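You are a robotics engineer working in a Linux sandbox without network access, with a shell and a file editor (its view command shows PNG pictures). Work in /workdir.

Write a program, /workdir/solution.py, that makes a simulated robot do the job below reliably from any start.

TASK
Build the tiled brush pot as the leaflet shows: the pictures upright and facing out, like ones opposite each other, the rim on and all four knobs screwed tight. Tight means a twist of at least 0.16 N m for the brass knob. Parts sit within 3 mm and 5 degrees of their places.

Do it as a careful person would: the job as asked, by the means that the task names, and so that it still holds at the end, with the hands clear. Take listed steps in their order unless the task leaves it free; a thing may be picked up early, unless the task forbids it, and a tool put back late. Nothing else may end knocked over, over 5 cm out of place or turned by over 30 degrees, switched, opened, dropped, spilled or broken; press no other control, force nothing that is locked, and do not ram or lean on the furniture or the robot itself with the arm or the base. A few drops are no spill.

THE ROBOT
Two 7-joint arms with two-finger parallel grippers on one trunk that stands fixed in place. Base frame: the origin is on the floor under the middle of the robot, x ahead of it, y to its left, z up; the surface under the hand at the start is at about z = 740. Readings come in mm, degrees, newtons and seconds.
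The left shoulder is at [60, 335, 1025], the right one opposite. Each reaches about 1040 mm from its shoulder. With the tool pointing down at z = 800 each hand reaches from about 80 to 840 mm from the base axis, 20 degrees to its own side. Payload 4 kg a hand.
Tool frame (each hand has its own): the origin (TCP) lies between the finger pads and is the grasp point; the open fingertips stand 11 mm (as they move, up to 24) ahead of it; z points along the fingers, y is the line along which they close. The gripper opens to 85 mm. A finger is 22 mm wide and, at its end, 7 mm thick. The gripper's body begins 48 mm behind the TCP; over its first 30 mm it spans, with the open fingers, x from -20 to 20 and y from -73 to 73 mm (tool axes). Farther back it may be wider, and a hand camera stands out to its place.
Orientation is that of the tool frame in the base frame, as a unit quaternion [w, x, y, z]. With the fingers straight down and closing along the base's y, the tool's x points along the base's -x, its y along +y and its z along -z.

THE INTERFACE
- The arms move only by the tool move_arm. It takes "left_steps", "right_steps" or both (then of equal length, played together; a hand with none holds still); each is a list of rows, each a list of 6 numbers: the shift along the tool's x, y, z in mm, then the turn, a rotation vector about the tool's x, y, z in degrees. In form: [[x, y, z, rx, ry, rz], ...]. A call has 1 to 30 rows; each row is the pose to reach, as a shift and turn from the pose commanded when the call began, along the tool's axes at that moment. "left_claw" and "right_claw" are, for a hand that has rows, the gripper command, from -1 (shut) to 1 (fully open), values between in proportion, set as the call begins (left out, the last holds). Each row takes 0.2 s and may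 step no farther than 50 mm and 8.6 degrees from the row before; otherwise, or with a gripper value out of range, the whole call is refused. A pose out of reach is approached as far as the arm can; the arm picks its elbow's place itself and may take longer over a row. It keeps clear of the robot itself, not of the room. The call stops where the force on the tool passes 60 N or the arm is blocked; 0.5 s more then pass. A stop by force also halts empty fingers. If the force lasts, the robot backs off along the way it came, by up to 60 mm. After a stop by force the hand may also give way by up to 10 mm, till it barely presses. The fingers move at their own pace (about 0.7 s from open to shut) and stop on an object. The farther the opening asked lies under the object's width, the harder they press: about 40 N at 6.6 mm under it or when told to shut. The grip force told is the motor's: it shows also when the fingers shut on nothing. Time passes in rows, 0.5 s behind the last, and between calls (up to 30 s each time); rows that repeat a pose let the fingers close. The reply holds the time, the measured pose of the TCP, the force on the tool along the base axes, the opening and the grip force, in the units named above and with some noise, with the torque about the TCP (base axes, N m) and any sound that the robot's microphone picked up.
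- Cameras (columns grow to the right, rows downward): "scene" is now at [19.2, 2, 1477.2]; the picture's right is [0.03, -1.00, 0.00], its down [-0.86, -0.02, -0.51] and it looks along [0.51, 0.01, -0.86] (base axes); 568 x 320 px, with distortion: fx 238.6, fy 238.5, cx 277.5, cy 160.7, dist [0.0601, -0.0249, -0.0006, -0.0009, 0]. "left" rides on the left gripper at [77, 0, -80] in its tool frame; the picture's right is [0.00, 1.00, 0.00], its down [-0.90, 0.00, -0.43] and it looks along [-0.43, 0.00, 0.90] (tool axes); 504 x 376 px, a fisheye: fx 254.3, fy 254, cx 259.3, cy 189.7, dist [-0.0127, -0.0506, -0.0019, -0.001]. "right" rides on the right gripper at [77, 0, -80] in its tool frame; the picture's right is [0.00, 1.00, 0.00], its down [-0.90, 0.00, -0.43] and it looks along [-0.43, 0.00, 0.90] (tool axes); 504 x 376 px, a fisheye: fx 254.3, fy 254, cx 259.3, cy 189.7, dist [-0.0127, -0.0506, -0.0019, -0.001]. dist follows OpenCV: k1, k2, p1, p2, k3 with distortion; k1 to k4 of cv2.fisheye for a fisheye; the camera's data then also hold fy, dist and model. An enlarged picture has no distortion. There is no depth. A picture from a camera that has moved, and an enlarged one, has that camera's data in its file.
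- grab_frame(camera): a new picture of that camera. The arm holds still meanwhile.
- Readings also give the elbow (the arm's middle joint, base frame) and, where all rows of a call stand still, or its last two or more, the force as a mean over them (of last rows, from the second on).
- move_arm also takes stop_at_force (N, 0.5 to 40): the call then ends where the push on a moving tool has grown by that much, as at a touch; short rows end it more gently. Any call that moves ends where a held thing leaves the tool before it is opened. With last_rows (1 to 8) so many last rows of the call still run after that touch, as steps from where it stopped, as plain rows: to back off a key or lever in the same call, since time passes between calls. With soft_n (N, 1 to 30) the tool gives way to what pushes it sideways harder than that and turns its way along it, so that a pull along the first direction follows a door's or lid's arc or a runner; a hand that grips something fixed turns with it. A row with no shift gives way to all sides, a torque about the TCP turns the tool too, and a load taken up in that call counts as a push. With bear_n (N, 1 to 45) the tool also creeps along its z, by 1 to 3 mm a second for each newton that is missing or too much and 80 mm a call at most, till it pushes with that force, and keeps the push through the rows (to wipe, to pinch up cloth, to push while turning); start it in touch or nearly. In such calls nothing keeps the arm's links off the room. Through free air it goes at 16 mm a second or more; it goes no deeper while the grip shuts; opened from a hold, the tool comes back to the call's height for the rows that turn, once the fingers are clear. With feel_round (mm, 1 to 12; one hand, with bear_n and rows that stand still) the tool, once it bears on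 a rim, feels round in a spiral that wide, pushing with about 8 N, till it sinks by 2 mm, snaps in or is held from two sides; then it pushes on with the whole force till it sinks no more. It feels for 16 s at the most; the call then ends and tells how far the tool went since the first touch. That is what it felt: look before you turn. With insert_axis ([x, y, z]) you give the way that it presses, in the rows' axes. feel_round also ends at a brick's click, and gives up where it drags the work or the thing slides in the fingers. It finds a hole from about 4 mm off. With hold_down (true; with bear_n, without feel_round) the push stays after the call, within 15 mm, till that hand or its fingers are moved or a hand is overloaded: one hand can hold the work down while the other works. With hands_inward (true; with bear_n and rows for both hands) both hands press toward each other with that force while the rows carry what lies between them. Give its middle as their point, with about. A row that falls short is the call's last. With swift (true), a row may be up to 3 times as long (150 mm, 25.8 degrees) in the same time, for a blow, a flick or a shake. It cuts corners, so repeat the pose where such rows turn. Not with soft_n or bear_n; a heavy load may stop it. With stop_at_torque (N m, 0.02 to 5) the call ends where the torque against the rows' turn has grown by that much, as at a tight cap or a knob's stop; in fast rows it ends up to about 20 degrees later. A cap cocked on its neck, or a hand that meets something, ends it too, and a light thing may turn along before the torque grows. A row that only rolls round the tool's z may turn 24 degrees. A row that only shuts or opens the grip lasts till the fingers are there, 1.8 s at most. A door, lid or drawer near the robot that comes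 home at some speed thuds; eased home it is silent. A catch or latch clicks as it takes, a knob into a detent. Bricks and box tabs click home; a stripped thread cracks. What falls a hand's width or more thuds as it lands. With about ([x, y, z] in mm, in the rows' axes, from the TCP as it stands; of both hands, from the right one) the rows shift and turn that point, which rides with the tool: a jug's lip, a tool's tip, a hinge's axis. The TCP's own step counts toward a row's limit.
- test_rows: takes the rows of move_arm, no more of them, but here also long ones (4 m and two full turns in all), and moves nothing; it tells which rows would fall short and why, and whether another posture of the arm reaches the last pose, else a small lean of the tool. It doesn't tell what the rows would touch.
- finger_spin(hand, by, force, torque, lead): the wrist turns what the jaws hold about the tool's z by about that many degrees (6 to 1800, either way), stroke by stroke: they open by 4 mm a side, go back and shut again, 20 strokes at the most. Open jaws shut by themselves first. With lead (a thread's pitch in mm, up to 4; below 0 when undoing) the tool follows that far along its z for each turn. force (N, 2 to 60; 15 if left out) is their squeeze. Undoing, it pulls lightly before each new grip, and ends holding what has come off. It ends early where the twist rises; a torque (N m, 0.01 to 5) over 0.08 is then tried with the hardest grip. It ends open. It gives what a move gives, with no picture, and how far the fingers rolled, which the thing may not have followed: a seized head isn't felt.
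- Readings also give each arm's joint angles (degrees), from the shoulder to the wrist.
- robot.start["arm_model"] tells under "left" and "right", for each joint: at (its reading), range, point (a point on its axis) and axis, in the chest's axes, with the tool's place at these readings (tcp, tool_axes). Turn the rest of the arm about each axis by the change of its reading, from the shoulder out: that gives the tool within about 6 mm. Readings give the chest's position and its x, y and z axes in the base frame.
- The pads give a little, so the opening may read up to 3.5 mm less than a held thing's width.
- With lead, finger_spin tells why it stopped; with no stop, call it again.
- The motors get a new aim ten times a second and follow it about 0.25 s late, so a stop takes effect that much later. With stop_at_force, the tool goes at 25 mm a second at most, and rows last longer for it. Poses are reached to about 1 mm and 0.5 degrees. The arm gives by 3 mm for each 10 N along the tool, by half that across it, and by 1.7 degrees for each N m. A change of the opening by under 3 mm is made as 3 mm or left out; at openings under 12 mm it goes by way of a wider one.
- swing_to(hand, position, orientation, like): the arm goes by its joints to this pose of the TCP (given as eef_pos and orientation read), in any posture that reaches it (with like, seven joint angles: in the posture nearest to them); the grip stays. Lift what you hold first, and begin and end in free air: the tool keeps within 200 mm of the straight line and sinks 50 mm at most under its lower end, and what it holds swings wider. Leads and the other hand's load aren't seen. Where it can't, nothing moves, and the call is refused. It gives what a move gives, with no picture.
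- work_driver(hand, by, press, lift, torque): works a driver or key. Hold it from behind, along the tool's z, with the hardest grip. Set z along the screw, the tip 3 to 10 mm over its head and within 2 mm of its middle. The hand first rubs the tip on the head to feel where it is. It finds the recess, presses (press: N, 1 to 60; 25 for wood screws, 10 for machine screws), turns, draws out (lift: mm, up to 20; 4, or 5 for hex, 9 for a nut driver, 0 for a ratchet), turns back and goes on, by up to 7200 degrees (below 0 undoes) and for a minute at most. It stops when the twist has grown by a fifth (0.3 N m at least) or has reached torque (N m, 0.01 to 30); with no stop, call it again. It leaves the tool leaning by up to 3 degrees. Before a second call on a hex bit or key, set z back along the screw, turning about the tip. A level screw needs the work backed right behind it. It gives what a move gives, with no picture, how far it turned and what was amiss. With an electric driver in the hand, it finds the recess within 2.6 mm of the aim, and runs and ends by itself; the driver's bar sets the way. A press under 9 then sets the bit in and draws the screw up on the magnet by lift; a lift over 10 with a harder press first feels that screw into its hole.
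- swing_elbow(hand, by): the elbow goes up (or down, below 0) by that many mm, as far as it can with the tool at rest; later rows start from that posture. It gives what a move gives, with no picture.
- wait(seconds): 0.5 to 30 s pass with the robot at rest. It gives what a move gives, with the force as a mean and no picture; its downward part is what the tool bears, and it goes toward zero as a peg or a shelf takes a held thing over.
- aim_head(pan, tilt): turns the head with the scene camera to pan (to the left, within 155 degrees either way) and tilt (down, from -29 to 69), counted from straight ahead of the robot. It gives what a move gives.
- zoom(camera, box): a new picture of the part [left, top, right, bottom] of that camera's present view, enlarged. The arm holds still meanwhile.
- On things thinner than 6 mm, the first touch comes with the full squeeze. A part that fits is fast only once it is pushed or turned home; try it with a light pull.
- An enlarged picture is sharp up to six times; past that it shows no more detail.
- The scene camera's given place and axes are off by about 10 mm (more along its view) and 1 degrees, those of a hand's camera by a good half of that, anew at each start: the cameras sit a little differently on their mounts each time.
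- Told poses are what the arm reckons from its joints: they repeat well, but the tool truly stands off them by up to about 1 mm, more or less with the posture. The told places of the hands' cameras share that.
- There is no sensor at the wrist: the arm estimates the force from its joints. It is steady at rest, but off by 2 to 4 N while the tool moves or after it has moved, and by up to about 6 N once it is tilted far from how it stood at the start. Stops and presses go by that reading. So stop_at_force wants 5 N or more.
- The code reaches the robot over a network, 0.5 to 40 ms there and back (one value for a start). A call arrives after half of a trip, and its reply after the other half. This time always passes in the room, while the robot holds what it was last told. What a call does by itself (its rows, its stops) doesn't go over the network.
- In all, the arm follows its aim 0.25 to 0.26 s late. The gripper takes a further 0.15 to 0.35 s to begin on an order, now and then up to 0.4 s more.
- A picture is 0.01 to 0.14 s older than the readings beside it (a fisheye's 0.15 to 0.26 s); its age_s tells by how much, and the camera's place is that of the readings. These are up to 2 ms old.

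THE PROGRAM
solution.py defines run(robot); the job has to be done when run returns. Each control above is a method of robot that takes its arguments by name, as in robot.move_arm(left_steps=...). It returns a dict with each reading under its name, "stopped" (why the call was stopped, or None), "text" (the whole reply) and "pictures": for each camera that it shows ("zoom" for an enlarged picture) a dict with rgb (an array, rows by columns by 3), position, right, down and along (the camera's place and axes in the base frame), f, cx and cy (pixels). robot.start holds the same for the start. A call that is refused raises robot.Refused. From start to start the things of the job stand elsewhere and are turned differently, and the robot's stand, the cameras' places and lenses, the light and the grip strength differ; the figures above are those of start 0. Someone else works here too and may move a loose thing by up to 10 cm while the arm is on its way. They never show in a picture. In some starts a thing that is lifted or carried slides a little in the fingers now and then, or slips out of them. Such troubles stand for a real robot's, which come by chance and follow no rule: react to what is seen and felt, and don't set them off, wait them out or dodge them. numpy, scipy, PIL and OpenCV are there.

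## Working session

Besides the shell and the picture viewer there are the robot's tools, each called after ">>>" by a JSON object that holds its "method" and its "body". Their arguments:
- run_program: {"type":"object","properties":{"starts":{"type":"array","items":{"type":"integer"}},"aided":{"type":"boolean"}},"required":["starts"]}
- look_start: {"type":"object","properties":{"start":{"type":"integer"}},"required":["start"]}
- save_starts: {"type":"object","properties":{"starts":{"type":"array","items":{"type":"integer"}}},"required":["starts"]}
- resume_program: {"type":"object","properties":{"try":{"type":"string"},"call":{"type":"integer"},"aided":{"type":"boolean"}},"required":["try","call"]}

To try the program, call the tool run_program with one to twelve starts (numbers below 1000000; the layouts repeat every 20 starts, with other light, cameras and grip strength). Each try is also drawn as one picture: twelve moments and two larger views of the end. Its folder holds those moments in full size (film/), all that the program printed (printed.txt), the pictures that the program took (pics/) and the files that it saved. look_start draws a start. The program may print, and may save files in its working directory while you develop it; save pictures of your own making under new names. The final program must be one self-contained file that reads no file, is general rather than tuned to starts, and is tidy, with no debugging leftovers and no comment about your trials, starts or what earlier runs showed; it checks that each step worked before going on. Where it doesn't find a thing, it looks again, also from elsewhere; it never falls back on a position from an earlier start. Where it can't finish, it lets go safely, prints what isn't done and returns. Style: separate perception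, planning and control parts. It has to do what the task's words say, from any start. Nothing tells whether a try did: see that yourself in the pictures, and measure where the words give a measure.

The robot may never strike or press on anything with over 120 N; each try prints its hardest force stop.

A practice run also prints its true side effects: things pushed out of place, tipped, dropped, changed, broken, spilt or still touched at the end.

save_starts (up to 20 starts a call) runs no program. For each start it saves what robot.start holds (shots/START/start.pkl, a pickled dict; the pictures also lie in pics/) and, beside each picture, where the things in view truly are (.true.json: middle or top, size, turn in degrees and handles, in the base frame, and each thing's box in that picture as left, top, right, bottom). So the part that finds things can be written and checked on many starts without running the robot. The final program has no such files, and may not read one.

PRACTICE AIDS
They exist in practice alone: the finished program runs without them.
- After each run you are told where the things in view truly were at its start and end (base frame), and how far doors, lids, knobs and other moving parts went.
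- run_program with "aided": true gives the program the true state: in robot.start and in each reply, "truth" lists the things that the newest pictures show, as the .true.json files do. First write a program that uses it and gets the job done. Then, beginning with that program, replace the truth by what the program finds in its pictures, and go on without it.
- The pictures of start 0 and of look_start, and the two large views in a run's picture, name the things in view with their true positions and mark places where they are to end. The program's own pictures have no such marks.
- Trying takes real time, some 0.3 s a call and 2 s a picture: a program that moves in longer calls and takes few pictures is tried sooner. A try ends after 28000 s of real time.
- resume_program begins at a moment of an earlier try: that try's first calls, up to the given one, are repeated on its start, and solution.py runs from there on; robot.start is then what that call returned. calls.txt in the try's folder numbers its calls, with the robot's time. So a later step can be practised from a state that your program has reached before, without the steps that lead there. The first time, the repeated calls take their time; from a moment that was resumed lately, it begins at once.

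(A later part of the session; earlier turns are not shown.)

```bash
cd /workdir && cat src/survey.py src/strays.py
```

```text
# ======================================================================================
# Perception, 2: finding things on the table
# ======================================================================================

CELL = 2.0
MAP_X, MAP_Y = np.meshgrid(np.arange(200, 940, CELL), np.arange(-700, 700, CELL), indexing='ij')

# A footprint: its half sizes, those of its window, and the turn after which it looks the same
FOOTPRINTS = {
    'base': ((64, 64), None, 90), 'rim': ((60, 60), (35, 35), 90), 'knob': ((7, 7), None, 1),
    'stand': ((35, 125), None, 180), 'rack': ((47.5, 125), None, 180),
}


class TableMap:
    """The table from above. Only what several views agree on is kept, so tall things do not smear."""

    def __init__(self, views, others=()):
        cells = np.dstack([MAP_X, MAP_Y, np.full(MAP_X.shape, TABLE_Z + 8)])
        warmth, light = zip(*(self.layers(view, cells, others) for view in views))
        self.warmth = self.agreed(warmth)
        self.wood = np.clip((self.warmth - 0.15) / 0.2, 0, 1)
        self.paper = np.clip((self.agreed(light) - 0.1) / 0.2, 0, 1)

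    @staticmethod
    def layers(view, cells, others):
        """How much redder and how much lighter than the bare table each cell looks."""
        coarse = cells[::5, ::5]
        shown = view.shows(coarse.reshape(-1, 3), others).reshape(coarse.shape[:2])
        shown = ndimage.binary_erosion(shown, border_value=1).repeat(5, 0).repeat(5, 1)
        colour = np.log(view.sample(cells) + 4)
        warmth, light = colour[..., 0] - colour[..., 2], colour.mean(2)
        middle = shown & (MAP_X > 340) & (MAP_X < 700) & (np.abs(MAP_Y) < 480)
        if not middle.any():
            return np.full(shown.shape, np.inf), np.full(shown.shape, np.inf)
        warmth -= np.percentile(warmth[middle], 35)
        light -= np.median(light[middle & (np.abs(warmth) < 0.08)])
        return np.where(shown, warmth, np.inf), np.where(shown, light, np.inf)

    @staticmethod
    def agreed(layers):
        """The lower quartile over the views that show a cell."""
        rank = np.isfinite(layers).sum(0) // 4
        values = np.take_along_axis(np.sort(layers, axis=0), rank[None], axis=0)[0]
        return np.where(np.isfinite(values), values, 0).astype(np.float32)

    @staticmethod
    def best_place(layer, pattern, size, yaws):
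        """Where a pattern, a function that says what is inside and outside it, fits the layer best."""
        steps = np.arange(-size, size + 1, CELL)
        x, y = np.meshgrid(steps, steps, indexing='ij')
        best = (-np.inf, None)
        for yaw in yaws:
            cos, sin = np.cos(np.radians(yaw)), np.sin(np.radians(yaw))
            inside, outside = pattern(cos * x + sin * y, cos * y - sin * x)
            kernel = (inside / inside.sum() - outside / outside.sum()).astype(np.float32)
            scores = cv2.filter2D(layer, -1, kernel, borderType=cv2.BORDER_CONSTANT)
            cell = np.unravel_index(np.argmax(scores), scores.shape)
            if scores[cell] > best[0]:
                best = (scores[cell], upright(MAP_X[cell], MAP_Y[cell], TABLE_Z, yaw))
        return best

    def take(self, kind):
        """The best wood-coloured footprint of this kind, if there is one; it is then rubbed out."""
        (half_x, half_y), window, period = FOOTPRINTS[kind]
        gap = 9 if kind == 'knob' else 2

        def pattern(x, y):
            beyond = np.maximum(np.abs(x) - half_x, np.abs(y) - half_y)
            hollow = (np.abs(x) < window[0]) & (np.abs(y) < window[1]) if window else np.zeros(x.shape, bool)
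            return (beyond < 0) & ~hollow, ((beyond > gap) & (beyond < gap + 10)) | hollow

        size = 2 * round(np.hypot(half_x + gap + 10, half_y + gap + 10) / 2)
        score, place = self.best_place(self.wood, pattern, size, np.arange(0, period, 3))
        return self.rub_out(Part(kind, place), 5) if score > 0.55 else None

    def take_knobs(self, count):
        knobs = []
        for _ in range(count + 4):
            knob = self.take('knob')
            if knob is None or len(knobs) == count:
                break
            if self.warmth[np.hypot(MAP_X - knob.pose[0, 3], MAP_Y - knob.pose[1, 3]) < 8].mean() > 0.5:
                knobs.append(knob)
        return knobs

    def take_leaflet(self):
        """The tent card, by the long bright foot that it turns to the robot."""
        def pattern(x, y):
            span = np.abs(y) < 210
            beside = (np.abs(y) > 214) & (np.abs(y) < 240) & (x > 0) & (x < 30)
            return span & (x > 0) & (x < 30), (span & (x < -4) & (x > -24)) | beside

        score, place = self.best_place(np.maximum(self.paper, self.wood), pattern, 244, np.arange(-30, 31, 2))
        return self.rub_out(Part('leaflet', place), 8) if score > 0.5 else None

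    def without(self, parts):
        for part in parts:
            self.rub_out(part, 5)
        return self

    def rub_out(self, part, margin):
        low, high = part.shape.boxes[:, 0].min(0) - margin, part.shape.boxes[:, 1].max(0) + margin
        cells = transform(inverse(part.pose), np.dstack([MAP_X, MAP_Y, np.full(MAP_X.shape, TABLE_Z + 8)]))
        covered = np.all((cells > low) & (cells < high), axis=2)
        self.wood[covered] = self.paper[covered] = 0
        return part


def picture_on(tile, views, others):
    """Which picture the views show on the tile's -y face: a red fish, a blue flower or none."""
    x, z = np.meshgrid(np.linspace(-26, 26, 27), np.linspace(48, 84, 19))
    points = transform(tile.pose, np.dstack([x, np.full(x.shape, -3.6), z]))
    colours = []
    for view in views:
        if unit(view.eye - tile.middle) @ tile.pose[:3, 1] < -0.12:
            colours.append(view.sample(points).reshape(-1, 3)[view.shows(points.reshape(-1, 3), others)])
    if sum(map(len, colours)) < 200:
        return None
    colours = np.log(np.concatenate(colours) + 4)
    red, green, blue = (colours - np.median(colours - colours.mean(1, keepdims=True), axis=0)).T
    fish, flower = np.mean(red - green > 0.22), np.mean(blue - red > 0.22)
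    if max(fish, flower) < 0.08:
        return None
    return 'fish' if fish > flower else 'flower'


def turned_to_grooves(post, views, others):
    """The post's pose, turned by quarters so that its grooves lie where the views show notches in its top."""
    sides = [post.pose @ upright(0, 0, 0, yaw) for yaw in range(0, 360, 90)]
    notched = np.array([support([Part('post', side, SHAPES['notch'])], views, others) for side in sides])
    return sides[np.argmax(notched + np.roll(notched, -1))]


def locate(part, view, others, slacks=None):
    """The pose of an upright part near where it is expected, or None."""
    slacks = slacks or ((UNMOVED, ON_TABLE) if part.kind in ('rim', 'knob') else (IN_HOLDER,))
    slack = slacks[-1]
    seen = match_near_first([part], [view], slacks, others)
    part = part.at(seen.motion @ part.pose)
    turns = {'post': lambda: [turned_to_grooves(part, [view], others)],
             'knob': lambda: [part.pose @ upright(0, 0, 0, yaw) for yaw in (0, -10, 10)]}.get(part.kind, lambda: [part.pose])
    seen, start = max(((match([part.at(start)], [view], (1, 1, *slack[2:]), others), start) for start in turns()),
                      key=lambda pair: pair[0].support)
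    return seen.motion @ start if seen.found else None


def identify(expected, view, others):
    """The post or tile that stands at a place in a holder, or None; a tile counts only if its picture shows."""
    found = locate(expected, view, others)
    if found is None:
        return None
    if expected.kind == 'post':
        return expected.at(found)
    for tile in (expected.at(found), expected.at(found @ upright(0, 0, 0, 180))):
        tile.picture = picture_on(tile, [view], others)
        if tile.picture:
            return tile
    return None


# ======================================================================================
# Perception, 3: finding parts that have fallen, however they lie
# ======================================================================================

ANY_POSE = (3.0, 3.0, 3.0, 3.0, 3.0, 3.0)
NEARLY = (1.0, 1.0, 1.0, 1.0, 1.0, 1.0)
SIZES = {'post': (24.0, 24.0, POST_HEIGHT), 'tile': (74.5, 7.0, TILE_HEIGHT - 0.5), 'rim': (120.0, 120.0, RIM_HEIGHT)}
DIRECTIONS = 12


class Sketch:
    """The straight lines in a view, and how near each pixel is to one of each direction."""

    def __init__(self, view):
        self.view = view
        tones = np.log(cv2.GaussianBlur(view.image, (0, 0), 0.8) + 15)
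        layers = (100 * tones.mean(2) - 280, 120 * (tones[..., 0] - tones[..., 2]) + 100)
        found = [cv2.createLineSegmentDetector().detect(np.clip(layer, 0, 255).astype(np.uint8))[0] for layer in layers]
        lines = np.concatenate([np.zeros((0, 2, 2))] + [np.reshape(some, (-1, 2, 2)) for some in found if some is not None])
        spans = lines[:, 1] - lines[:, 0]
        self.nearness = np.zeros((DIRECTIONS, *view.image.shape[:2]), np.float32)
        for direction in range(DIRECTIONS):
            canvas = np.ones(view.image.shape[:2], np.uint8)
            alike = np.abs(wrap(self.direction(spans) - direction, DIRECTIONS)) < 1
            cv2.polylines(canvas, list(np.rint(lines[alike]).astype(np.int32)), False, 0)
            self.nearness[direction] = np.exp(-0.5 * (cv2.distanceTransform(canvas, cv2.DIST_L2, 3) / 2.5) ** 2)
        long = lines[np.linalg.norm(spans, axis=1) > 25]
        self.rays = np.dstack([(long - view.centre) / view.focal, np.ones((len(long), 2))]) @ view.camera[:3, :3].T

    @staticmethod
    def direction(spans):
        return np.arctan2(spans[..., 1], spans[..., 0]) * DIRECTIONS / np.pi

    def evidence(self, points, tangents):
        """For an edge through each point: above zero if a line is there, below if none is, zero outside the picture."""
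        pixels, inside = self.view.project(points)
        directions = np.rint(self.direction(self.view.project(points + tangents)[0] - pixels)).astype(int) % DIRECTIONS
        columns, rows = np.moveaxis(np.rint(pixels * inside[..., None]).astype(int), -1, 0)
        return (self.nearness[directions, rows, columns] - 0.3) * inside

    def crossings(self, other):
        """Both ends of every line in space that a line here and a line in the other view could show."""
        planes = np.cross(other.rays[:, 0], other.rays[:, 1])
        depths = (planes @ (other.view.eye - self.view.eye))[:, None] / (np.einsum('aek,bk->abe', self.rays, planes) + 1e-9)
        ends = self.view.eye + depths[..., None] * self.rays[:, None]
        sights = unit(ends.mean(2) - other.view.eye)
        spread = np.einsum('bk,bk->b', *unit(other.rays).swapaxes(0, 1))
        between = np.all(np.einsum('abk,bek->abe', sights, unit(other.rays)) > spread[:, None], axis=2)
        length = np.linalg.norm(ends[:, :, 1] - ends[:, :, 0], axis=2)
        heights = ends[..., 2] - TABLE_Z
        fits = between & (length > 30) & (length < 130) & np.all((heights > -4) & (heights < 230), axis=2)
        return np.nonzero(fits)[0], ends[fits]


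def unexplained_edges(sketches, known):
    """Both ends of the straight edges in space that several views show and that belong to nothing known."""
    solids, edges = Solids(known), []
    for sketch in sketches:
        lines, ends = map(np.concatenate, zip(*(sketch.crossings(other) for other in sketches if other is not sketch)))
        spans = ends[:, 1:] - ends[:, :1]
        points = ends[:, :1] + np.linspace(0.1, 0.9, 6)[:, None] * spans
        scores = sum(other.evidence(points, unit(spans)).mean(1) for other in sketches)
        for line in np.unique(lines):
            best = np.argmax(np.where(lines == line, scores, -np.inf))
            middle = ends[best].mean(0)
            if scores[best] > 1.2 and middle[2] > TABLE_Z + 1.5 and max(solids.clearance(point[None]) for point in points[best]) > 3:
                edges.append((scores[best], ends[best]))
    return [ends for _, ends in sorted(edges, key=lambda edge: -edge[0])[:120]]


def boxes_on(edge, size):
    """Poses of a box that has a corner at an end of the edge and one of its own long edges along it."""
    poses = []
    for (start, end), axis in itertools.product((edge, edge[::-1]), {size.index(length) for length in size if length > 70}):
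        along = unit(end - start)
        across = unit(np.cross(along, (0.31, 0.52, 0.8)))
        frame = np.roll(np.column_stack([along, across, np.cross(along, across)]), axis, axis=1)
        poses += [pose(start, turn(along * roll) @ frame) @ pose((size[0] / 2, size[1] / 2, 0)) for roll in range(0, 360, 8)]
    return poses


def guess_boxes(kind, views, known):
    """Box-like parts that the views suggest, the likeliest first, each with a plain shape."""
    size = SIZES[kind]
    coarse, fine = (plain_shape(size[0] / 2, size[1] / 2, size[2], spacing) for spacing in (20.0, 4.0))
    sketches = [Sketch(view) for view in views]
    poses = np.reshape([boxes_on(edge, size) for edge in unexplained_edges(sketches, known)], (-1, 4, 4))
    points = np.einsum('nij,pj->npi', poses[:, :3, :3], coarse.points) + poses[:, None, :3, 3]
    lowest = points[..., 2].min(1)
    possible = (lowest > TABLE_Z - 5) & (lowest < TABLE_Z + ROD_TIP)
    poses, points = poses[possible], points[possible]
    tangents = np.einsum('nij,pj->npi', poses[:, :3, :3], coarse.tangents)
    scores = np.zeros(len(poses))
    for sketch in sketches:
        sight = np.einsum('nji,nj->ni', poses[:, :3, :3], sketch.view.eye - poses[:, :3, 3])[:, None] - coarse.points
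        facing = (np.einsum('pfk,npk->npf', coarse.faces, sight) > 0).any(2)
        scores += (sketch.evidence(points, tangents) * facing).mean(1)
    solids, guesses = Solids(known), []
    for i in np.argsort(-scores)[:3000]:
        part = Part(kind, poses[i], fine)
        distances = np.array([np.linalg.norm(part.middle - other.middle) for other in guesses])
        if np.all(distances > 8) and np.sum(distances < 60) < 3 and solids.clearance(points[i]) > -3.5:
            guesses.append(part)
        if len(guesses) == 14:
            break
    fits = sorted((fitted(part, views, ANY_POSE, known) for part in guesses), key=lambda fit: -fit[0])
    return [part for clearness, part in fits if clearness > 0.25]


def brass_in(view):
    """Which pixels look like brass, a purer yellow than any wood."""
    tones = np.log(cv2.GaussianBlur(view.image, (0, 0), 1.0) + 6)
    red, green, blue = np.moveaxis(tones, 2, 0)
    return ((2 * green - red - blue > 0.55) & (red - green > -0.03)).astype(np.uint8)


def guess_knobs(views, known):
    """Knobs, taken to stand upright, where several views show a spot of brass; the likeliest first."""
    masks, rays = [brass_in(view) for view in views], []
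    for view, mask in zip(views, masks):
        _, _, sizes, middles = cv2.connectedComponentsWithStats(cv2.morphologyEx(mask, cv2.MORPH_OPEN, np.ones((3, 3))))
        sights = np.c_[(middles - view.centre) / view.focal, np.ones(len(middles))] @ view.camera[:3, :3].T
        rays += [(view.eye, unit(sight)) for sight in sights[1:][sizes[1:, cv2.CC_STAT_AREA] > 20]]
    spots = []
    for (eye, sight), (other_eye, other_sight) in itertools.combinations(rays, 2):
        if sight @ other_sight < 0.985:
            (depth, _), (miss,), _, _ = np.linalg.lstsq(np.c_[sight, -other_sight], other_eye - eye, rcond=None)
            spot = eye + depth * sight
            if miss < 5 ** 2 and TABLE_Z + 3 < spot[2] < TABLE_Z + ROD_TIP + 20:
                spots.append(spot)
    inner, outer = (np.c_[polygon(radius, 12), np.zeros(12)] for radius in (6, 18))
    solids, knobs = Solids(known), []

    def evidence(spot):
        shown = [(view.sample(spot + np.array([inner, outer]), mask).mean(1), view.shows(spot + inner, known).mean())
                 for view, mask in zip(views, masks)]
        return sum((inside - outside - 0.25) * share for (inside, outside), share in shown)

    for score, spot in sorted(((evidence(spot), spot) for spot in spots if solids.clearance(spot[None]) > 4), key=lambda pair: -pair[0]):
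        if score > 0.5 and all(np.linalg.norm(spot - knob.middle) > 16 for knob in knobs):
            knobs.append(Part('knob', pose(spot - UP * 9.5)))
    return knobs


def fitted(part, views, slack, others):
    """How clearly the views show the part near its pose, and the part as they show it."""
    seen = match([part], views, slack, others)
    return seen.support, part.at(seen.motion @ part.pose)


def best_fit(parts, views, slack, others):
    return max((fitted(part, views, slack, others) for part in parts), key=lambda fit: fit[0])


def turned_about_middle(part, vector):
    middle = pose((0, 0, part.shape.boxes[:, 1, 2].max() / 2))
    return part.at(part.pose @ middle @ pose(rotation=turn(vector)) @ inverse(middle))


def recognise_post(guess, views, others):
    post = Part('post', guess.pose)
    clearness, post = best_fit([turned_about_middle(post, UP * yaw) for yaw in range(0, 360, 90)], views, NEARLY, others)
    ways = [post, turned_about_middle(post, 180 * unit(np.array([1.0, 1.0, 0.0])))]
    return clearness, max(ways, key=lambda way: support([Part('post', way.pose, SHAPES['post ends'])], views, others))


def yellow_stripe(tile, views, others):
    """How much yellower than its middle the top of the tile's -y face looks."""
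    x, z = np.meshgrid(np.linspace(-33, 33, 23), (95.5, 84, 70, 55))
    points = transform(tile.pose, np.dstack([x, np.full(x.shape, -3.6), z]))
    stripes = [0.0]
    for view in views:
        shown = view.shows(points.reshape(-1, 3), others).reshape(x.shape)
        if unit(view.eye - tile.middle) @ tile.pose[:3, 1] < -0.12 and shown.mean(1).min() > 0.2:
            tones = np.log(view.sample(points) + 4)
            yellow = tones[..., :2].min(2) - tones[..., 2]
            stripes.append(np.median(yellow[0][shown[0]]) - np.median(yellow[1:][shown[1:]]))
    return max(stripes)


def recognise_tile(guess, views, others):
    """A tile that hides its picture is taken to have it underneath, with its top towards the robot."""
    clearness, tile = fitted(Part('tile', guess.pose), views, NEARLY, others)
    ways = [turned_about_middle(tile, vector) for vector in np.r_[np.zeros((1, 3)), 180 * np.eye(3)]]
    tile = max(ways, key=lambda way: yellow_stripe(way, views, others))
    if yellow_stripe(tile, views, others) > 0.3:
        tile.picture = picture_on(tile, views, others)
        return clearness, tile
    return clearness, max(ways, key=lambda way: way.pose[2, 1] + way.pose[2, 2] - 0.2 * way.pose[0, 2])


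def recognise_rim(guess, views, others):
    rim = Part('rim', guess.pose)
    return fitted(rim if rim.pose[2, 2] > 0 else turned_about_middle(rim, (180, 0, 0)), views, NEARLY, others)


def recognise_knob(guess, views, others):
    """Tries the knob's axis in every direction, then its flats."""
    nearer = [knob for knob in guess_knobs(views, others) if np.linalg.norm(knob.middle - guess.middle) < 15]
    knob = Part('knob', pose(nearer[0].pose[:3, 3] if nearer else guess.middle - UP * 9.5))
    ways = [turned_about_middle(knob, turn(UP * heading) @ (tilt, 0, 0))
            for tilt, count in ((0, 1), (35, 6), (65, 9), (90, 12), (125, 9), (155, 6), (180, 1))
            for heading in np.arange(count) * 360 / count]
    knob = best_fit(ways, views, (1.5, 1.5, 1.5, 12, 12, 8), others)[1]
    return best_fit([turned_about_middle(knob, UP * yaw) for yaw in (0, -10, 10)], views, (1, 1, 1, 4, 4, 4), others)


def recognise(guess, views, others):
    """The part that close views show near a guess, with its pose and which way round it is; or None."""
    if guess.kind != 'knob':
        guess = fitted(guess, views, ANY_POSE, others)[1]
    clearness, part = {'post': recognise_post, 'tile': recognise_tile, 'rim': recognise_rim,
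                       'knob': recognise_knob}[guess.kind](guess, views, others)
    return part if clearness > 0.25 else None
```

```bash
cd /workdir && cat src/planning.py src/control.py
```

```text
# ======================================================================================
# Planning: reach, routes, viewpoints and grasps
# ======================================================================================

SIDES = {'left': 1.0, 'right': -1.0}
WRIST_BACK = 309.5  # from the TCP back to the wrist
UPPER_ARM, FOREARM = 420.8, 314.3
FULL_STRETCH = 726.0  # from shoulder to wrist, a little short of the straight arm
NEAREST_WRIST = 215.0
FULL_BEND = 112.0
CRUISE_Z = 1085.0  # the hand is over everything on the table here
STROKE = 270.0  # of the wrist, in screwing


@dataclass
class Handling:
    """How a kind of part is gripped and put in; heights in millimetres."""
    width: float
    opening: float
    look_from: float  # over the grasp
    lift: float  # that frees it from its holder
    entry: float  # over its seat, where it first meets the pot
    hover: float  # over its seat, where it is well above the rods


HANDLING = {
    'post': Handling(24.0, 46, 52, 35, ROD_TIP - SOCKET_FLOOR, ROD_TIP - SOCKET_FLOOR + 11),
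    'tile': Handling(7.0, 30, 54, 40, SOCKET_FLOOR + POST_HEIGHT - PLATE_TOP, ROD_TIP - PLATE_TOP + 11),
    'rim': Handling(25.0, 48, 70, 25, ROD_TIP - RIM_SEAT, ROD_TIP - RIM_SEAT + 15),
    'knob': Handling(21.2, 38, 55, 20, KNOB_SINK, KNOB_SINK + 22),
}


def shoulder(hand):
    return np.array([60.0, SIDES[hand] * 335.0, 1025.0])


def wrist_offset(hand, tool):
    return tool[:3, 3] - WRIST_BACK * tool[:3, 2] - shoulder(hand)


def winding(hand, tool):
    """How far the last joint is turned from its one end, near 0, towards its other, near 340."""
    return (SIDES[hand] * (tool_yaw(tool) - bearing(wrist_offset(hand, tool))) + 10) % 360 - 10


def wound_yaw(hand, tool, wound):
    """The tool's yaw, counted on through full turns, at about that winding."""
    rough = bearing(wrist_offset(hand, tool)) + SIDES[hand] * wound
    return rough + wrap(tool_yaw(tool) - rough)


def wrist_bend(hand, tool):
    """The angle between the forearm and the tool, with the elbow up."""
    offset = wrist_offset(hand, tool)
    stretch, level = np.linalg.norm(offset), np.linalg.norm(offset[:2])
    droop = np.arccos(np.clip((FOREARM ** 2 + stretch ** 2 - UPPER_ARM ** 2) / (2 * FOREARM * stretch), -1, 1))
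    slope = np.arctan2(offset[2], level) - droop
    return np.degrees(np.arccos(np.clip(np.r_[np.cos(slope) * offset[:2] / level, np.sin(slope)] @ tool[:3, 2], -1, 1)))


def strain(hand, tool):
    """How awkward a pose is for an arm: 0 is easy, infinite is out of reach."""
    offset = wrist_offset(hand, tool)
    stretch, level = np.linalg.norm(offset), np.linalg.norm(offset[:2])
    wound = winding(hand, tool)
    if stretch > FULL_STRETCH or level < NEAREST_WRIST or not 10 < wound < 335:
        return np.inf
    bend = wrist_bend(hand, tool)
    if bend > FULL_BEND:
        return np.inf
    excess = [(stretch - 670) / 25, (300 - level) / 50, (abs(wound - 175) - 120) / 25, (bend - 100) / 10, (25 - bend) / 15]
    return float(np.sum(np.maximum(excess, 0) ** 2))


def within_reach(hand, tool, stretch=FULL_STRETCH):
    """The pose, tipped outwards and shifted level towards or away from the shoulder as far as is needed."""
    excess = wrist_bend(hand, tool) - FULL_BEND - 1
    if excess > 0:
        tool = pose(tool[:3, 3], turn(excess * unit(np.cross(wrist_offset(hand, tool), UP))) @ tool[:3, :3])
    offset = wrist_offset(hand, tool)
    level = np.linalg.norm(offset[:2])
    wanted = np.clip(level, NEAREST_WRIST, np.sqrt(stretch ** 2 - offset[2] ** 2))
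    return shifted(tool, np.r_[offset[:2] * (wanted / level - 1), 0])


def line(start, start_yaw, goal, goal_yaw, spacing=4.0):
    """Closely spaced poses after the start, up to the goal."""
    leans = [turn_vector(turn([0, 0, -yaw]) @ tool[:3, :3] @ POINT_DOWN)
             for tool, yaw in ((start, start_yaw), (goal, goal_yaw))]
    shift, swing = goal[:3, 3] - start[:3, 3], goal_yaw - start_yaw
    count = int(max(1, np.ceil(np.linalg.norm(shift) / spacing), np.ceil(np.hypot(swing, np.linalg.norm(leans[1] - leans[0])))))
    return [pose(start[:3, 3] + share * shift,
                 turn([0, 0, start_yaw + share * swing]) @ turn(leans[0] + share * (leans[1] - leans[0])) @ POINT_DOWN)
            for share in np.arange(1, count + 1) / count]


def rows_along(path, step, swing):
    """Poses on a closely spaced path that lie a step or a swing apart, with shorter steps at both ends."""
    moves = [inverse(one) @ other for one, other in zip(path, path[1:])]
    lengths = np.cumsum([0] + [max(np.linalg.norm(move[:3, 3]) / step, np.linalg.norm(turn_vector(move)) / swing)
                               for move in moves])
    count = int(np.ceil(lengths[-1])) if lengths[-1] > 1 else 0
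    return [path[i] for i in np.searchsorted(lengths, (np.arange(count) + 0.5) * lengths[-1] / max(count, 1))] + path[-1:]


def room(tool, body, solids):
    """The gap between the things on the table and points that ride with the tool."""
    return solids.clearance(transform(tool, body))


def route(hand, start, start_yaw, goal, body, solids):
    """Stretches of poses that take the tool up as far as is needed, across, and down to the goal."""
    goal_yaw = wound_yaw(hand, goal, winding(hand, goal))
    ends = [(transform(tool, body[::20])[:, :2], room(tool, body, solids)) for tool in (start, goal)]

    def is_clear(tool, margin):
        places = transform(tool, body[::20])[:, :2]
        needed = min(margin, *(gap - 1 + 0.2 * np.abs(places - end).max() for end, gap in ends))
        return room(tool, body, solids) >= needed and transform(tool, body)[:, 2].min() > TABLE_Z

    for margin, height in itertools.product((20, 8), max(start[2, 3], goal[2, 3]) + np.arange(0, 300, 15)):
        stops = [(start, start_yaw), (goal, goal_yaw)]
        stops[1:1] = [(at_height(tool, height), yaw) for tool, yaw in stops if height - tool[2, 3] > 10]
        stretches = [[within_reach(hand, tool, FULL_STRETCH + 3) for tool in line(*one, *other)]
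                     for one, other in zip(stops, stops[1:])]
        if all(is_clear(tool, margin) for stretch in stretches for tool in stretch[::3]):
            return stretches
    return None


def cheapest(options, further_cost):
    """The best of (cost, option) pairs, working out the further cost only where it may matter."""
    best_cost, best = np.inf, None
    for cost, option in sorted(options, key=lambda pair: pair[0]):
        if cost >= best_cost:
            break
        cost += further_cost(option)
        if cost < best_cost:
            best_cost, best = cost, option
    return best_cost, best


def rest_pose(hand):
    return tool_pose((330, SIDES[hand] * 520, CRUISE_Z), SIDES[hand] * 70)


def survey_poses(hand):
    """High poses from which a hand's camera covers its half of the table."""
    places = [np.array([x, SIDES[hand] * y, CRUISE_Z]) for x, y in ((450, 380), (620, 330), (600, 60), (440, 60))]
    return [tool_pose(place, bearing(place - shoulder(hand)) + SIDES[hand] * 20) for place in places]


def circling_poses(hand, base):
    """Poses from which the camera sees the pot's base from all round."""
    above = transform(base.pose, UP * 205)
    poses = []
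    for wound, lean, ahead in ((20, 0, -15), (100, 0, 25), (180, 20, 25), (260, 0, -5), (325, -10, 25)):
        tool = tool_pose(above, bearing(above - shoulder(hand)) + SIDES[hand] * wound, lean)
        poses.append(within_reach(hand, at_height(tool @ pose((ahead, 0, 0)), above[2]), 712))
    return poses


def glancing_poses(tool, hand):
    """Poses a little higher and round about, from which a hand that carries something sees what is near."""
    middle = at_height(tool, max(tool[2, 3] + 30, 1000))[:3, 3]
    return [within_reach(hand, tool_pose(middle + turn([0, 0, yaw]) @ (40, 0, 0), yaw), 712)
            for yaw in bearing(middle - shoulder(hand)) + SIDES[hand] * np.array([50, 130, 210, 290])]


def viewpoint(arms, eye, targets):
    """The arm and the pose that best show the targets from about the eye."""
    options = []
    for arm, yaw, lean in itertools.product(arms, range(0, 360, 15), (0, 15, -15)):
        tool = tool_pose((0, 0, 0), yaw, lean)
        wanted = shifted(tool, eye - (tool @ arm.lens.mount)[:3, 3])
        tool = within_reach(arm.hand, wanted, 700)
        options.append((strain(arm.hand, tool) + abs(lean) / 30 + flat_distance(tool, wanted) / 30, (arm, tool)))

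    def unseen(option):
        arm, tool = option
        return 20 * np.mean(~arm.lens.sees(tool, targets, arm.occluders(tool)))

    return cheapest(options, unseen)[1]


def sighting_pose(arm, hover, base):
    """A pose near the hover from which the nearest rods' tips show past the gripper and its load."""
    tips = transform(base.pose, [(x, y, ROD_TIP) for x, y in CORNERS])
    needed = 1 + 2 * (np.linalg.norm((tips - arm.carried(hover)[0].middle)[:, :2], axis=1) < 55)
    back = -unit(hover[:3, 0] * (1, 1, 0))
    distances = (0,) if arm.load.kind == 'knob' else (0, 20, 40, 60)
    options = [within_reach(arm.hand, shifted(hover, back * distance), 722) for distance in distances]
    return max(options, key=lambda tool: needed @ arm.lens.sees(tool, tips, arm.occluders(tool)))


def grasps(part):
    """(Cost, tool pose in the part's frame) for the ways to grip an upright part."""
    tip = fingertip_reach(HANDLING[part.kind].width)
    result = []
    for lean in (0, 15, 30, -15):
        low_corner = pose((5 * np.sign(lean), 0, -tip))
        height = 1.5 + 6 * abs(np.sin(np.radians(lean)))
        if part.kind == 'post':
            tools = [tool_pose((0, 0, POST_HEIGHT - 11), yaw, lean) for yaw in range(0, 360, 90)]
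        elif part.kind == 'tile':
            tools = [tool_pose((0, 0, TILE_HEIGHT - 7), yaw, lean) for yaw in (0, 180)]
        elif part.kind == 'rim':
            tools = [upright(0, 0, 0, side) @ tool_pose((0, 47.5, height), yaw, lean) @ low_corner
                     for side in range(0, 360, 90) for yaw in (0, 180)]
        else:
            tools = [tool_pose((0, 0, height), yaw, lean) @ low_corner for yaw in range(0, 360, 30)]
        result += [(abs(lean) / 10 + (lean < 0), tool) for tool in tools]
    return result


def seats(kind, place):
    """The poses, in the frame of the pot's base, in which a part fills one of the four places."""
    quarter = upright(0, 0, 0, 90 * place)
    if kind == 'post':
        return [quarter @ upright(-PITCH, -PITCH, SOCKET_FLOOR)]
    if kind == 'tile':
        return [quarter @ upright(0, -PITCH, PLATE_TOP)]
    if kind == 'rim':
        return [upright(0, 0, RIM_SEAT, yaw) for yaw in range(0, 360, 90)]
    return [quarter @ upright(-PITCH, -PITCH, ROD_TIP - KNOB_SINK, yaw) for yaw in range(0, 360, 30)]


@dataclass
class Transfer:
    hand: str
    part: Part
    grasp: np.ndarray
    place: int
    seat: np.ndarray


def crowding(tool, kind, height, solids):
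    """How tight it is for the open gripper at a pose and on its way down there."""
    body = gripper_shape(HANDLING[kind].opening).skin
    gap = min(room(raised(tool, up), body, solids) for up in np.linspace(0, height, 4))
    return np.inf if gap < 4 else (max(0, 20 - gap) / 7) ** 2


def plan_transfer(parts, place, base, others, busy_hand):
    """The easiest way to bring one of the parts to a place in the pot, and its cost."""
    kind = parts[0].kind
    handling = HANDLING[kind]
    options = []
    for part, hand in itertools.product(parts, SIDES):
        for cost, grasp in grasps(part):
            pick = part.pose @ grasp
            cost += (hand != busy_hand) + strain(hand, raised(pick, handling.look_from)) + 0.2 * strain(hand, pick)
            for seat in seats(kind, place) if np.isfinite(cost) else ():
                put = base.pose @ seat @ grasp
                swing = abs(winding(hand, put) - winding(hand, pick)) / 300
                options.append((cost + swing + strain(hand, raised(put, handling.hover)) + 0.2 * strain(hand, put),
                                Transfer(hand, part, grasp, place, seat)))
    solids = {part: Solids([other for other in others if other is not part]) for part in parts}
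    at_pick = {}

    def further_cost(transfer):
        part, grasp = transfer.part, transfer.grasp
        key = (part, grasp.tobytes())
        if key not in at_pick:
            at_pick[key] = crowding(part.pose @ grasp, kind, handling.look_from, solids[part])
        if np.isinf(at_pick[key]):
            return np.inf
        return at_pick[key] + 0.3 * crowding(base.pose @ transfer.seat @ grasp, kind, handling.hover, solids[part])

    return cheapest(options, further_cost)


def plan_seat(arm, places, base):
    """The easiest place and seat for a part that is in the hand already."""
    kind = arm.load.kind
    return min(((place, seat) for place in places for seat in seats(kind, place)), key=lambda option: strain(
        arm.hand, raised(base.pose @ option[1] @ inverse(arm.load.pose), HANDLING[kind].hover)))


def groove_entry(hand, tile, seat):
    """Tool poses that lead a tilted tile into its grooves, one corner after the other.

    The first corner is held over its groove, dipped in and pushed to the groove's end; then the tile is set upright.
    """
    def poses(side):
        corner = pose((side * SIZES['tile'][0] / 2, 0, 0))
        return [seat @ pose((side * along, 0, HANDLING['tile'].entry - depth)) @ corner
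                @ pose(rotation=turn([0, side * tilt, 0])) @ inverse(corner) @ inverse(tile.pose)
                for along, depth, tilt in ((-2.5, -3, 7), (-2.5, 4.5, 7), (2.5, 4.5, 7), (2.5, 4.5, 0), (2.5, 12, 0))]

    return min(poses(1), poses(-1), key=lambda tools: strain(hand, tools[0]))


def centred_in_fingers(held, grasp):
    """A part's pose in the tool frame once the fingers have drawn it to their middle."""
    return shifted(held, (0, -(held @ grasp)[1, 3], 0))


def screwing_poses(hand, knob):
    """The tool's poses at the start and end of a long tightening stroke on a knob that sits on a rod."""
    tool = knob.pose @ tool_pose((0, 0, 2.5 + fingertip_reach(HANDLING['knob'].width)), 0)
    middle = bearing(wrist_offset(hand, tool)) + SIDES[hand] * 172
    middle += wrap(yaw_of(knob.pose) - middle - STROKE / 2, 30)
    return [tool_pose(tool[:3, 3], middle + side * STROKE / 2) for side in (1, -1)]


def plan_screwing(arms, knob, busy_hand):
    """The arm that best reaches a knob on the pot, and its stroke."""
    strokes = [(arm, screwing_poses(arm.hand, knob)) for arm in arms]
    return min(strokes, key=lambda option: (option[0].hand != busy_hand)
               + strain(option[0].hand, raised(option[1][0], HANDLING['knob'].look_from)))


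# ======================================================================================
# Control: moving one arm, gripping and taking pictures
# ======================================================================================

ROWS_PER_CALL = 28
ROW_SWING = 7.4
ROW_ROLL = 12.0


class Mishap(Exception):
    """A step did not go as planned; the table has to be looked at anew."""


class Link:
    """The robot and its newest readings."""

    def __init__(self, robot):
        self.robot = robot
        self.readings = robot.start

    def call(self, name, **arguments):
        try:
            reply = getattr(self.robot, name)(**arguments)
        except self.robot.Refused as refusal:
            raise Mishap(f'{name} was refused: {refusal}') from refusal
        if 'left_eef_pos' in reply:
            self.readings = reply
        return reply


class Arm:
    def __init__(self, link, hand):
        self.link, self.hand = link, hand
        self.lens = Lens(link.readings['pictures'][hand], self.pose)
        self.load = None  # the held part, posed in the tool frame

    def reading(self, name):
        return self.link.readings[f'{self.hand}_{name}']

    @property
    def pose(self):
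        w, x, y, z = self.reading('orientation')
        return pose(self.reading('eef_pos'), Rotation.from_quat([x, y, z, w]).as_matrix())

    @property
    def yaw(self):
        return wound_yaw(self.hand, self.pose, 180 - self.reading('joint angles')[6])

    @property
    def opening(self):
        return self.reading('grip_width')

    def gripper(self, tool=None):
        return Part('gripper', self.pose if tool is None else tool, gripper_shape(round(self.opening)))

    def carried(self, tool=None):
        """The held part in the base frame, as a list of one or none."""
        return [self.load.at((self.pose if tool is None else tool) @ self.load.pose)] if self.load else []

    def occluders(self, tool=None):
        return [self.gripper(tool), *self.carried(tool)]

    @property
    def body(self):
        """Points on the gripper and its load, in the tool frame."""
        return np.concatenate([transform(part.pose, part.shape.skin) for part in self.occluders(np.eye(4))])

    def send(self, poses, **options):
        """One call through the poses; tells why it was stopped, if it was."""
        steps = [inverse(self.pose) @ tool for tool in poses]
        rows = [[float(value) for value in np.r_[step[:3, 3], turn_vector(step)]] for step in steps]
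        stopped = self.link.call('move_arm', **{f'{self.hand}_steps': rows}, **options)['stopped']
        if self.load and self.opening < HANDLING[self.load.kind].width - 4.5:
            kind, self.load = self.load.kind, None
            raise Mishap(f'the {kind} slipped out of the fingers')
        return stopped

    def follow(self, path, step, still=0, **options):
        """Go along closely spaced poses, in as many calls as that takes."""
        rows = rows_along([self.pose, *path], step, ROW_SWING)
        size = int(np.ceil(len(rows) / np.ceil(len(rows) / ROWS_PER_CALL)))
        for first in range(0, len(rows), size):
            pause = rows[-1:] * still if first + size >= len(rows) else []
            stopped = self.send(rows[first:first + size] + pause, **options)
            if stopped:
                return stopped
        return None

    def glide(self, goal, step=20.0, still=0, **options):
        """A straight move."""
        path = line(self.pose, self.yaw, goal, self.yaw + wrap(tool_yaw(goal) - self.yaw), step / 4)
        return self.follow(path, step, still, **options)

    def feel_to(self, goal, force, step):
        """A slow straight move that ends at a touch; tells whether there was one.

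        The force reading drifts as the arm moves, so a touch counts only if the tool then gets no farther.
        """
        for _ in range(6):
            before = self.pose
            if not self.glide(goal, step, stop_at_force=force):
                return False
            if self.miss(before)[0] < 1.5:
                break
            step = 2.0 if self.reading('force')[2] > force / 2 else step
            if self.reading('force')[2] > 2 * force:
                break
        return True

    def miss(self, goal):
        off = inverse(goal) @ self.pose
        return float(np.linalg.norm(off[:3, 3])), float(np.linalg.norm(turn_vector(off)))

    def travel(self, goal, solids, still=2):
        """A move through free air, over whatever is in the way."""
        stretches = route(self.hand, self.pose, self.yaw, goal, self.body, solids)
        if stretches is None:
            raise Mishap(f'there is no clear way for the {self.hand} arm')
        for stretch in stretches:
            sinks = self.pose[2, 3] - stretch[-1][2, 3] > 2 * flat_distance(self.pose, stretch[-1])
            stopped = self.follow(stretch, 25.0 if sinks else 42.0, still if stretch is stretches[-1] else 0)
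            distance, angle = self.miss(stretch[-1])
            if stopped or distance > 8 or angle > 4:
                raise Mishap(f'the {self.hand} arm did not arrive: {stopped or "out of reach"}')

    def home_in(self, goal, point):
        """Come down on a pose till a point that rides with the tool is right over its place."""
        for _ in range(4):
            self.glide(goal, step=10.0)
            if np.linalg.norm((transform(self.pose, point) - transform(goal, point))[:2]) < 0.5:
                return

    def set_opening(self, width):
        if abs(width - self.opening) > 3:
            self.send([self.pose], **{f'{self.hand}_claw': float(np.clip(width / 42.5 - 1, -1, 1))})

    def release(self, width):
        self.load = None
        self.set_opening(width)

    def roll(self, goal, degrees, **options):
        """Turn about the tool's own axis, by about that much, while drifting to the goal."""
        path = line(self.pose, self.yaw, goal, self.yaw + degrees + wrap(tool_yaw(goal) - self.yaw - degrees))
        return self.send(rows_along([self.pose, *path], 10.0, ROW_ROLL), **options)

    def spin(self, degrees, torque):
        """Let the wrist tighten what is between the fingers; tells whether it reached the torque."""
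        reply = self.link.call('finger_spin', hand=self.hand, by=degrees, torque=torque, lead=1.0)
        return 'torque' in (reply['stopped'] or '')

    @property
    def is_contorted(self):
        joints = self.reading('joint angles')
        return abs(joints[0]) > 105 or abs(joints[2]) > 125 or abs(joints[4]) > 120 or joints[5] < 0

    def swing(self, goal):
        """Go by the joints to a pose in free air, arriving with the elbow up."""
        x, y, z, w = Rotation.from_matrix(goal[:3, :3]).as_quat()
        like = [-bearing(wrist_offset(self.hand, goal)), 20, 0, 90, 0, 70, 180 - winding(self.hand, goal)]
        self.link.call('swing_to', hand=self.hand, position=goal[:3, 3].tolist(),
                       orientation=[float(value) for value in (w, x, y, z)], like=[float(value) for value in like])

    def snap(self, box, occluders):
        return self.lens.view(self.link.call('zoom', camera=self.hand, box=box)['pictures']['zoom'], occluders)

    def picture_of(self, parts, margin, occluders):
        points = np.concatenate([transform(part.pose, part.shape.points) for part in parts])
        seen = self.lens.sees(self.pose, points, occluders)
        return self.snap(self.lens.box_around(self.pose, points[seen] if seen.any() else points, margin), occluders)

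    def look_at(self, parts, margin):
        """An enlarged picture of what the gripper and its load leave in sight of the parts."""
        return self.picture_of(parts, margin, self.occluders())

    def check_load(self):
        """See how the held part lies in the fingers now."""
        view = self.picture_of(self.carried(), 10, [self.gripper()])
        seen = match_near_first(self.carried(), [view], (IN_FINGERS, SLIPPED), frame=self.pose)
        if seen.found:
            self.load = self.load.at(inverse(self.pose) @ seen.motion @ self.pose @ self.load.pose)
        return seen.found
```

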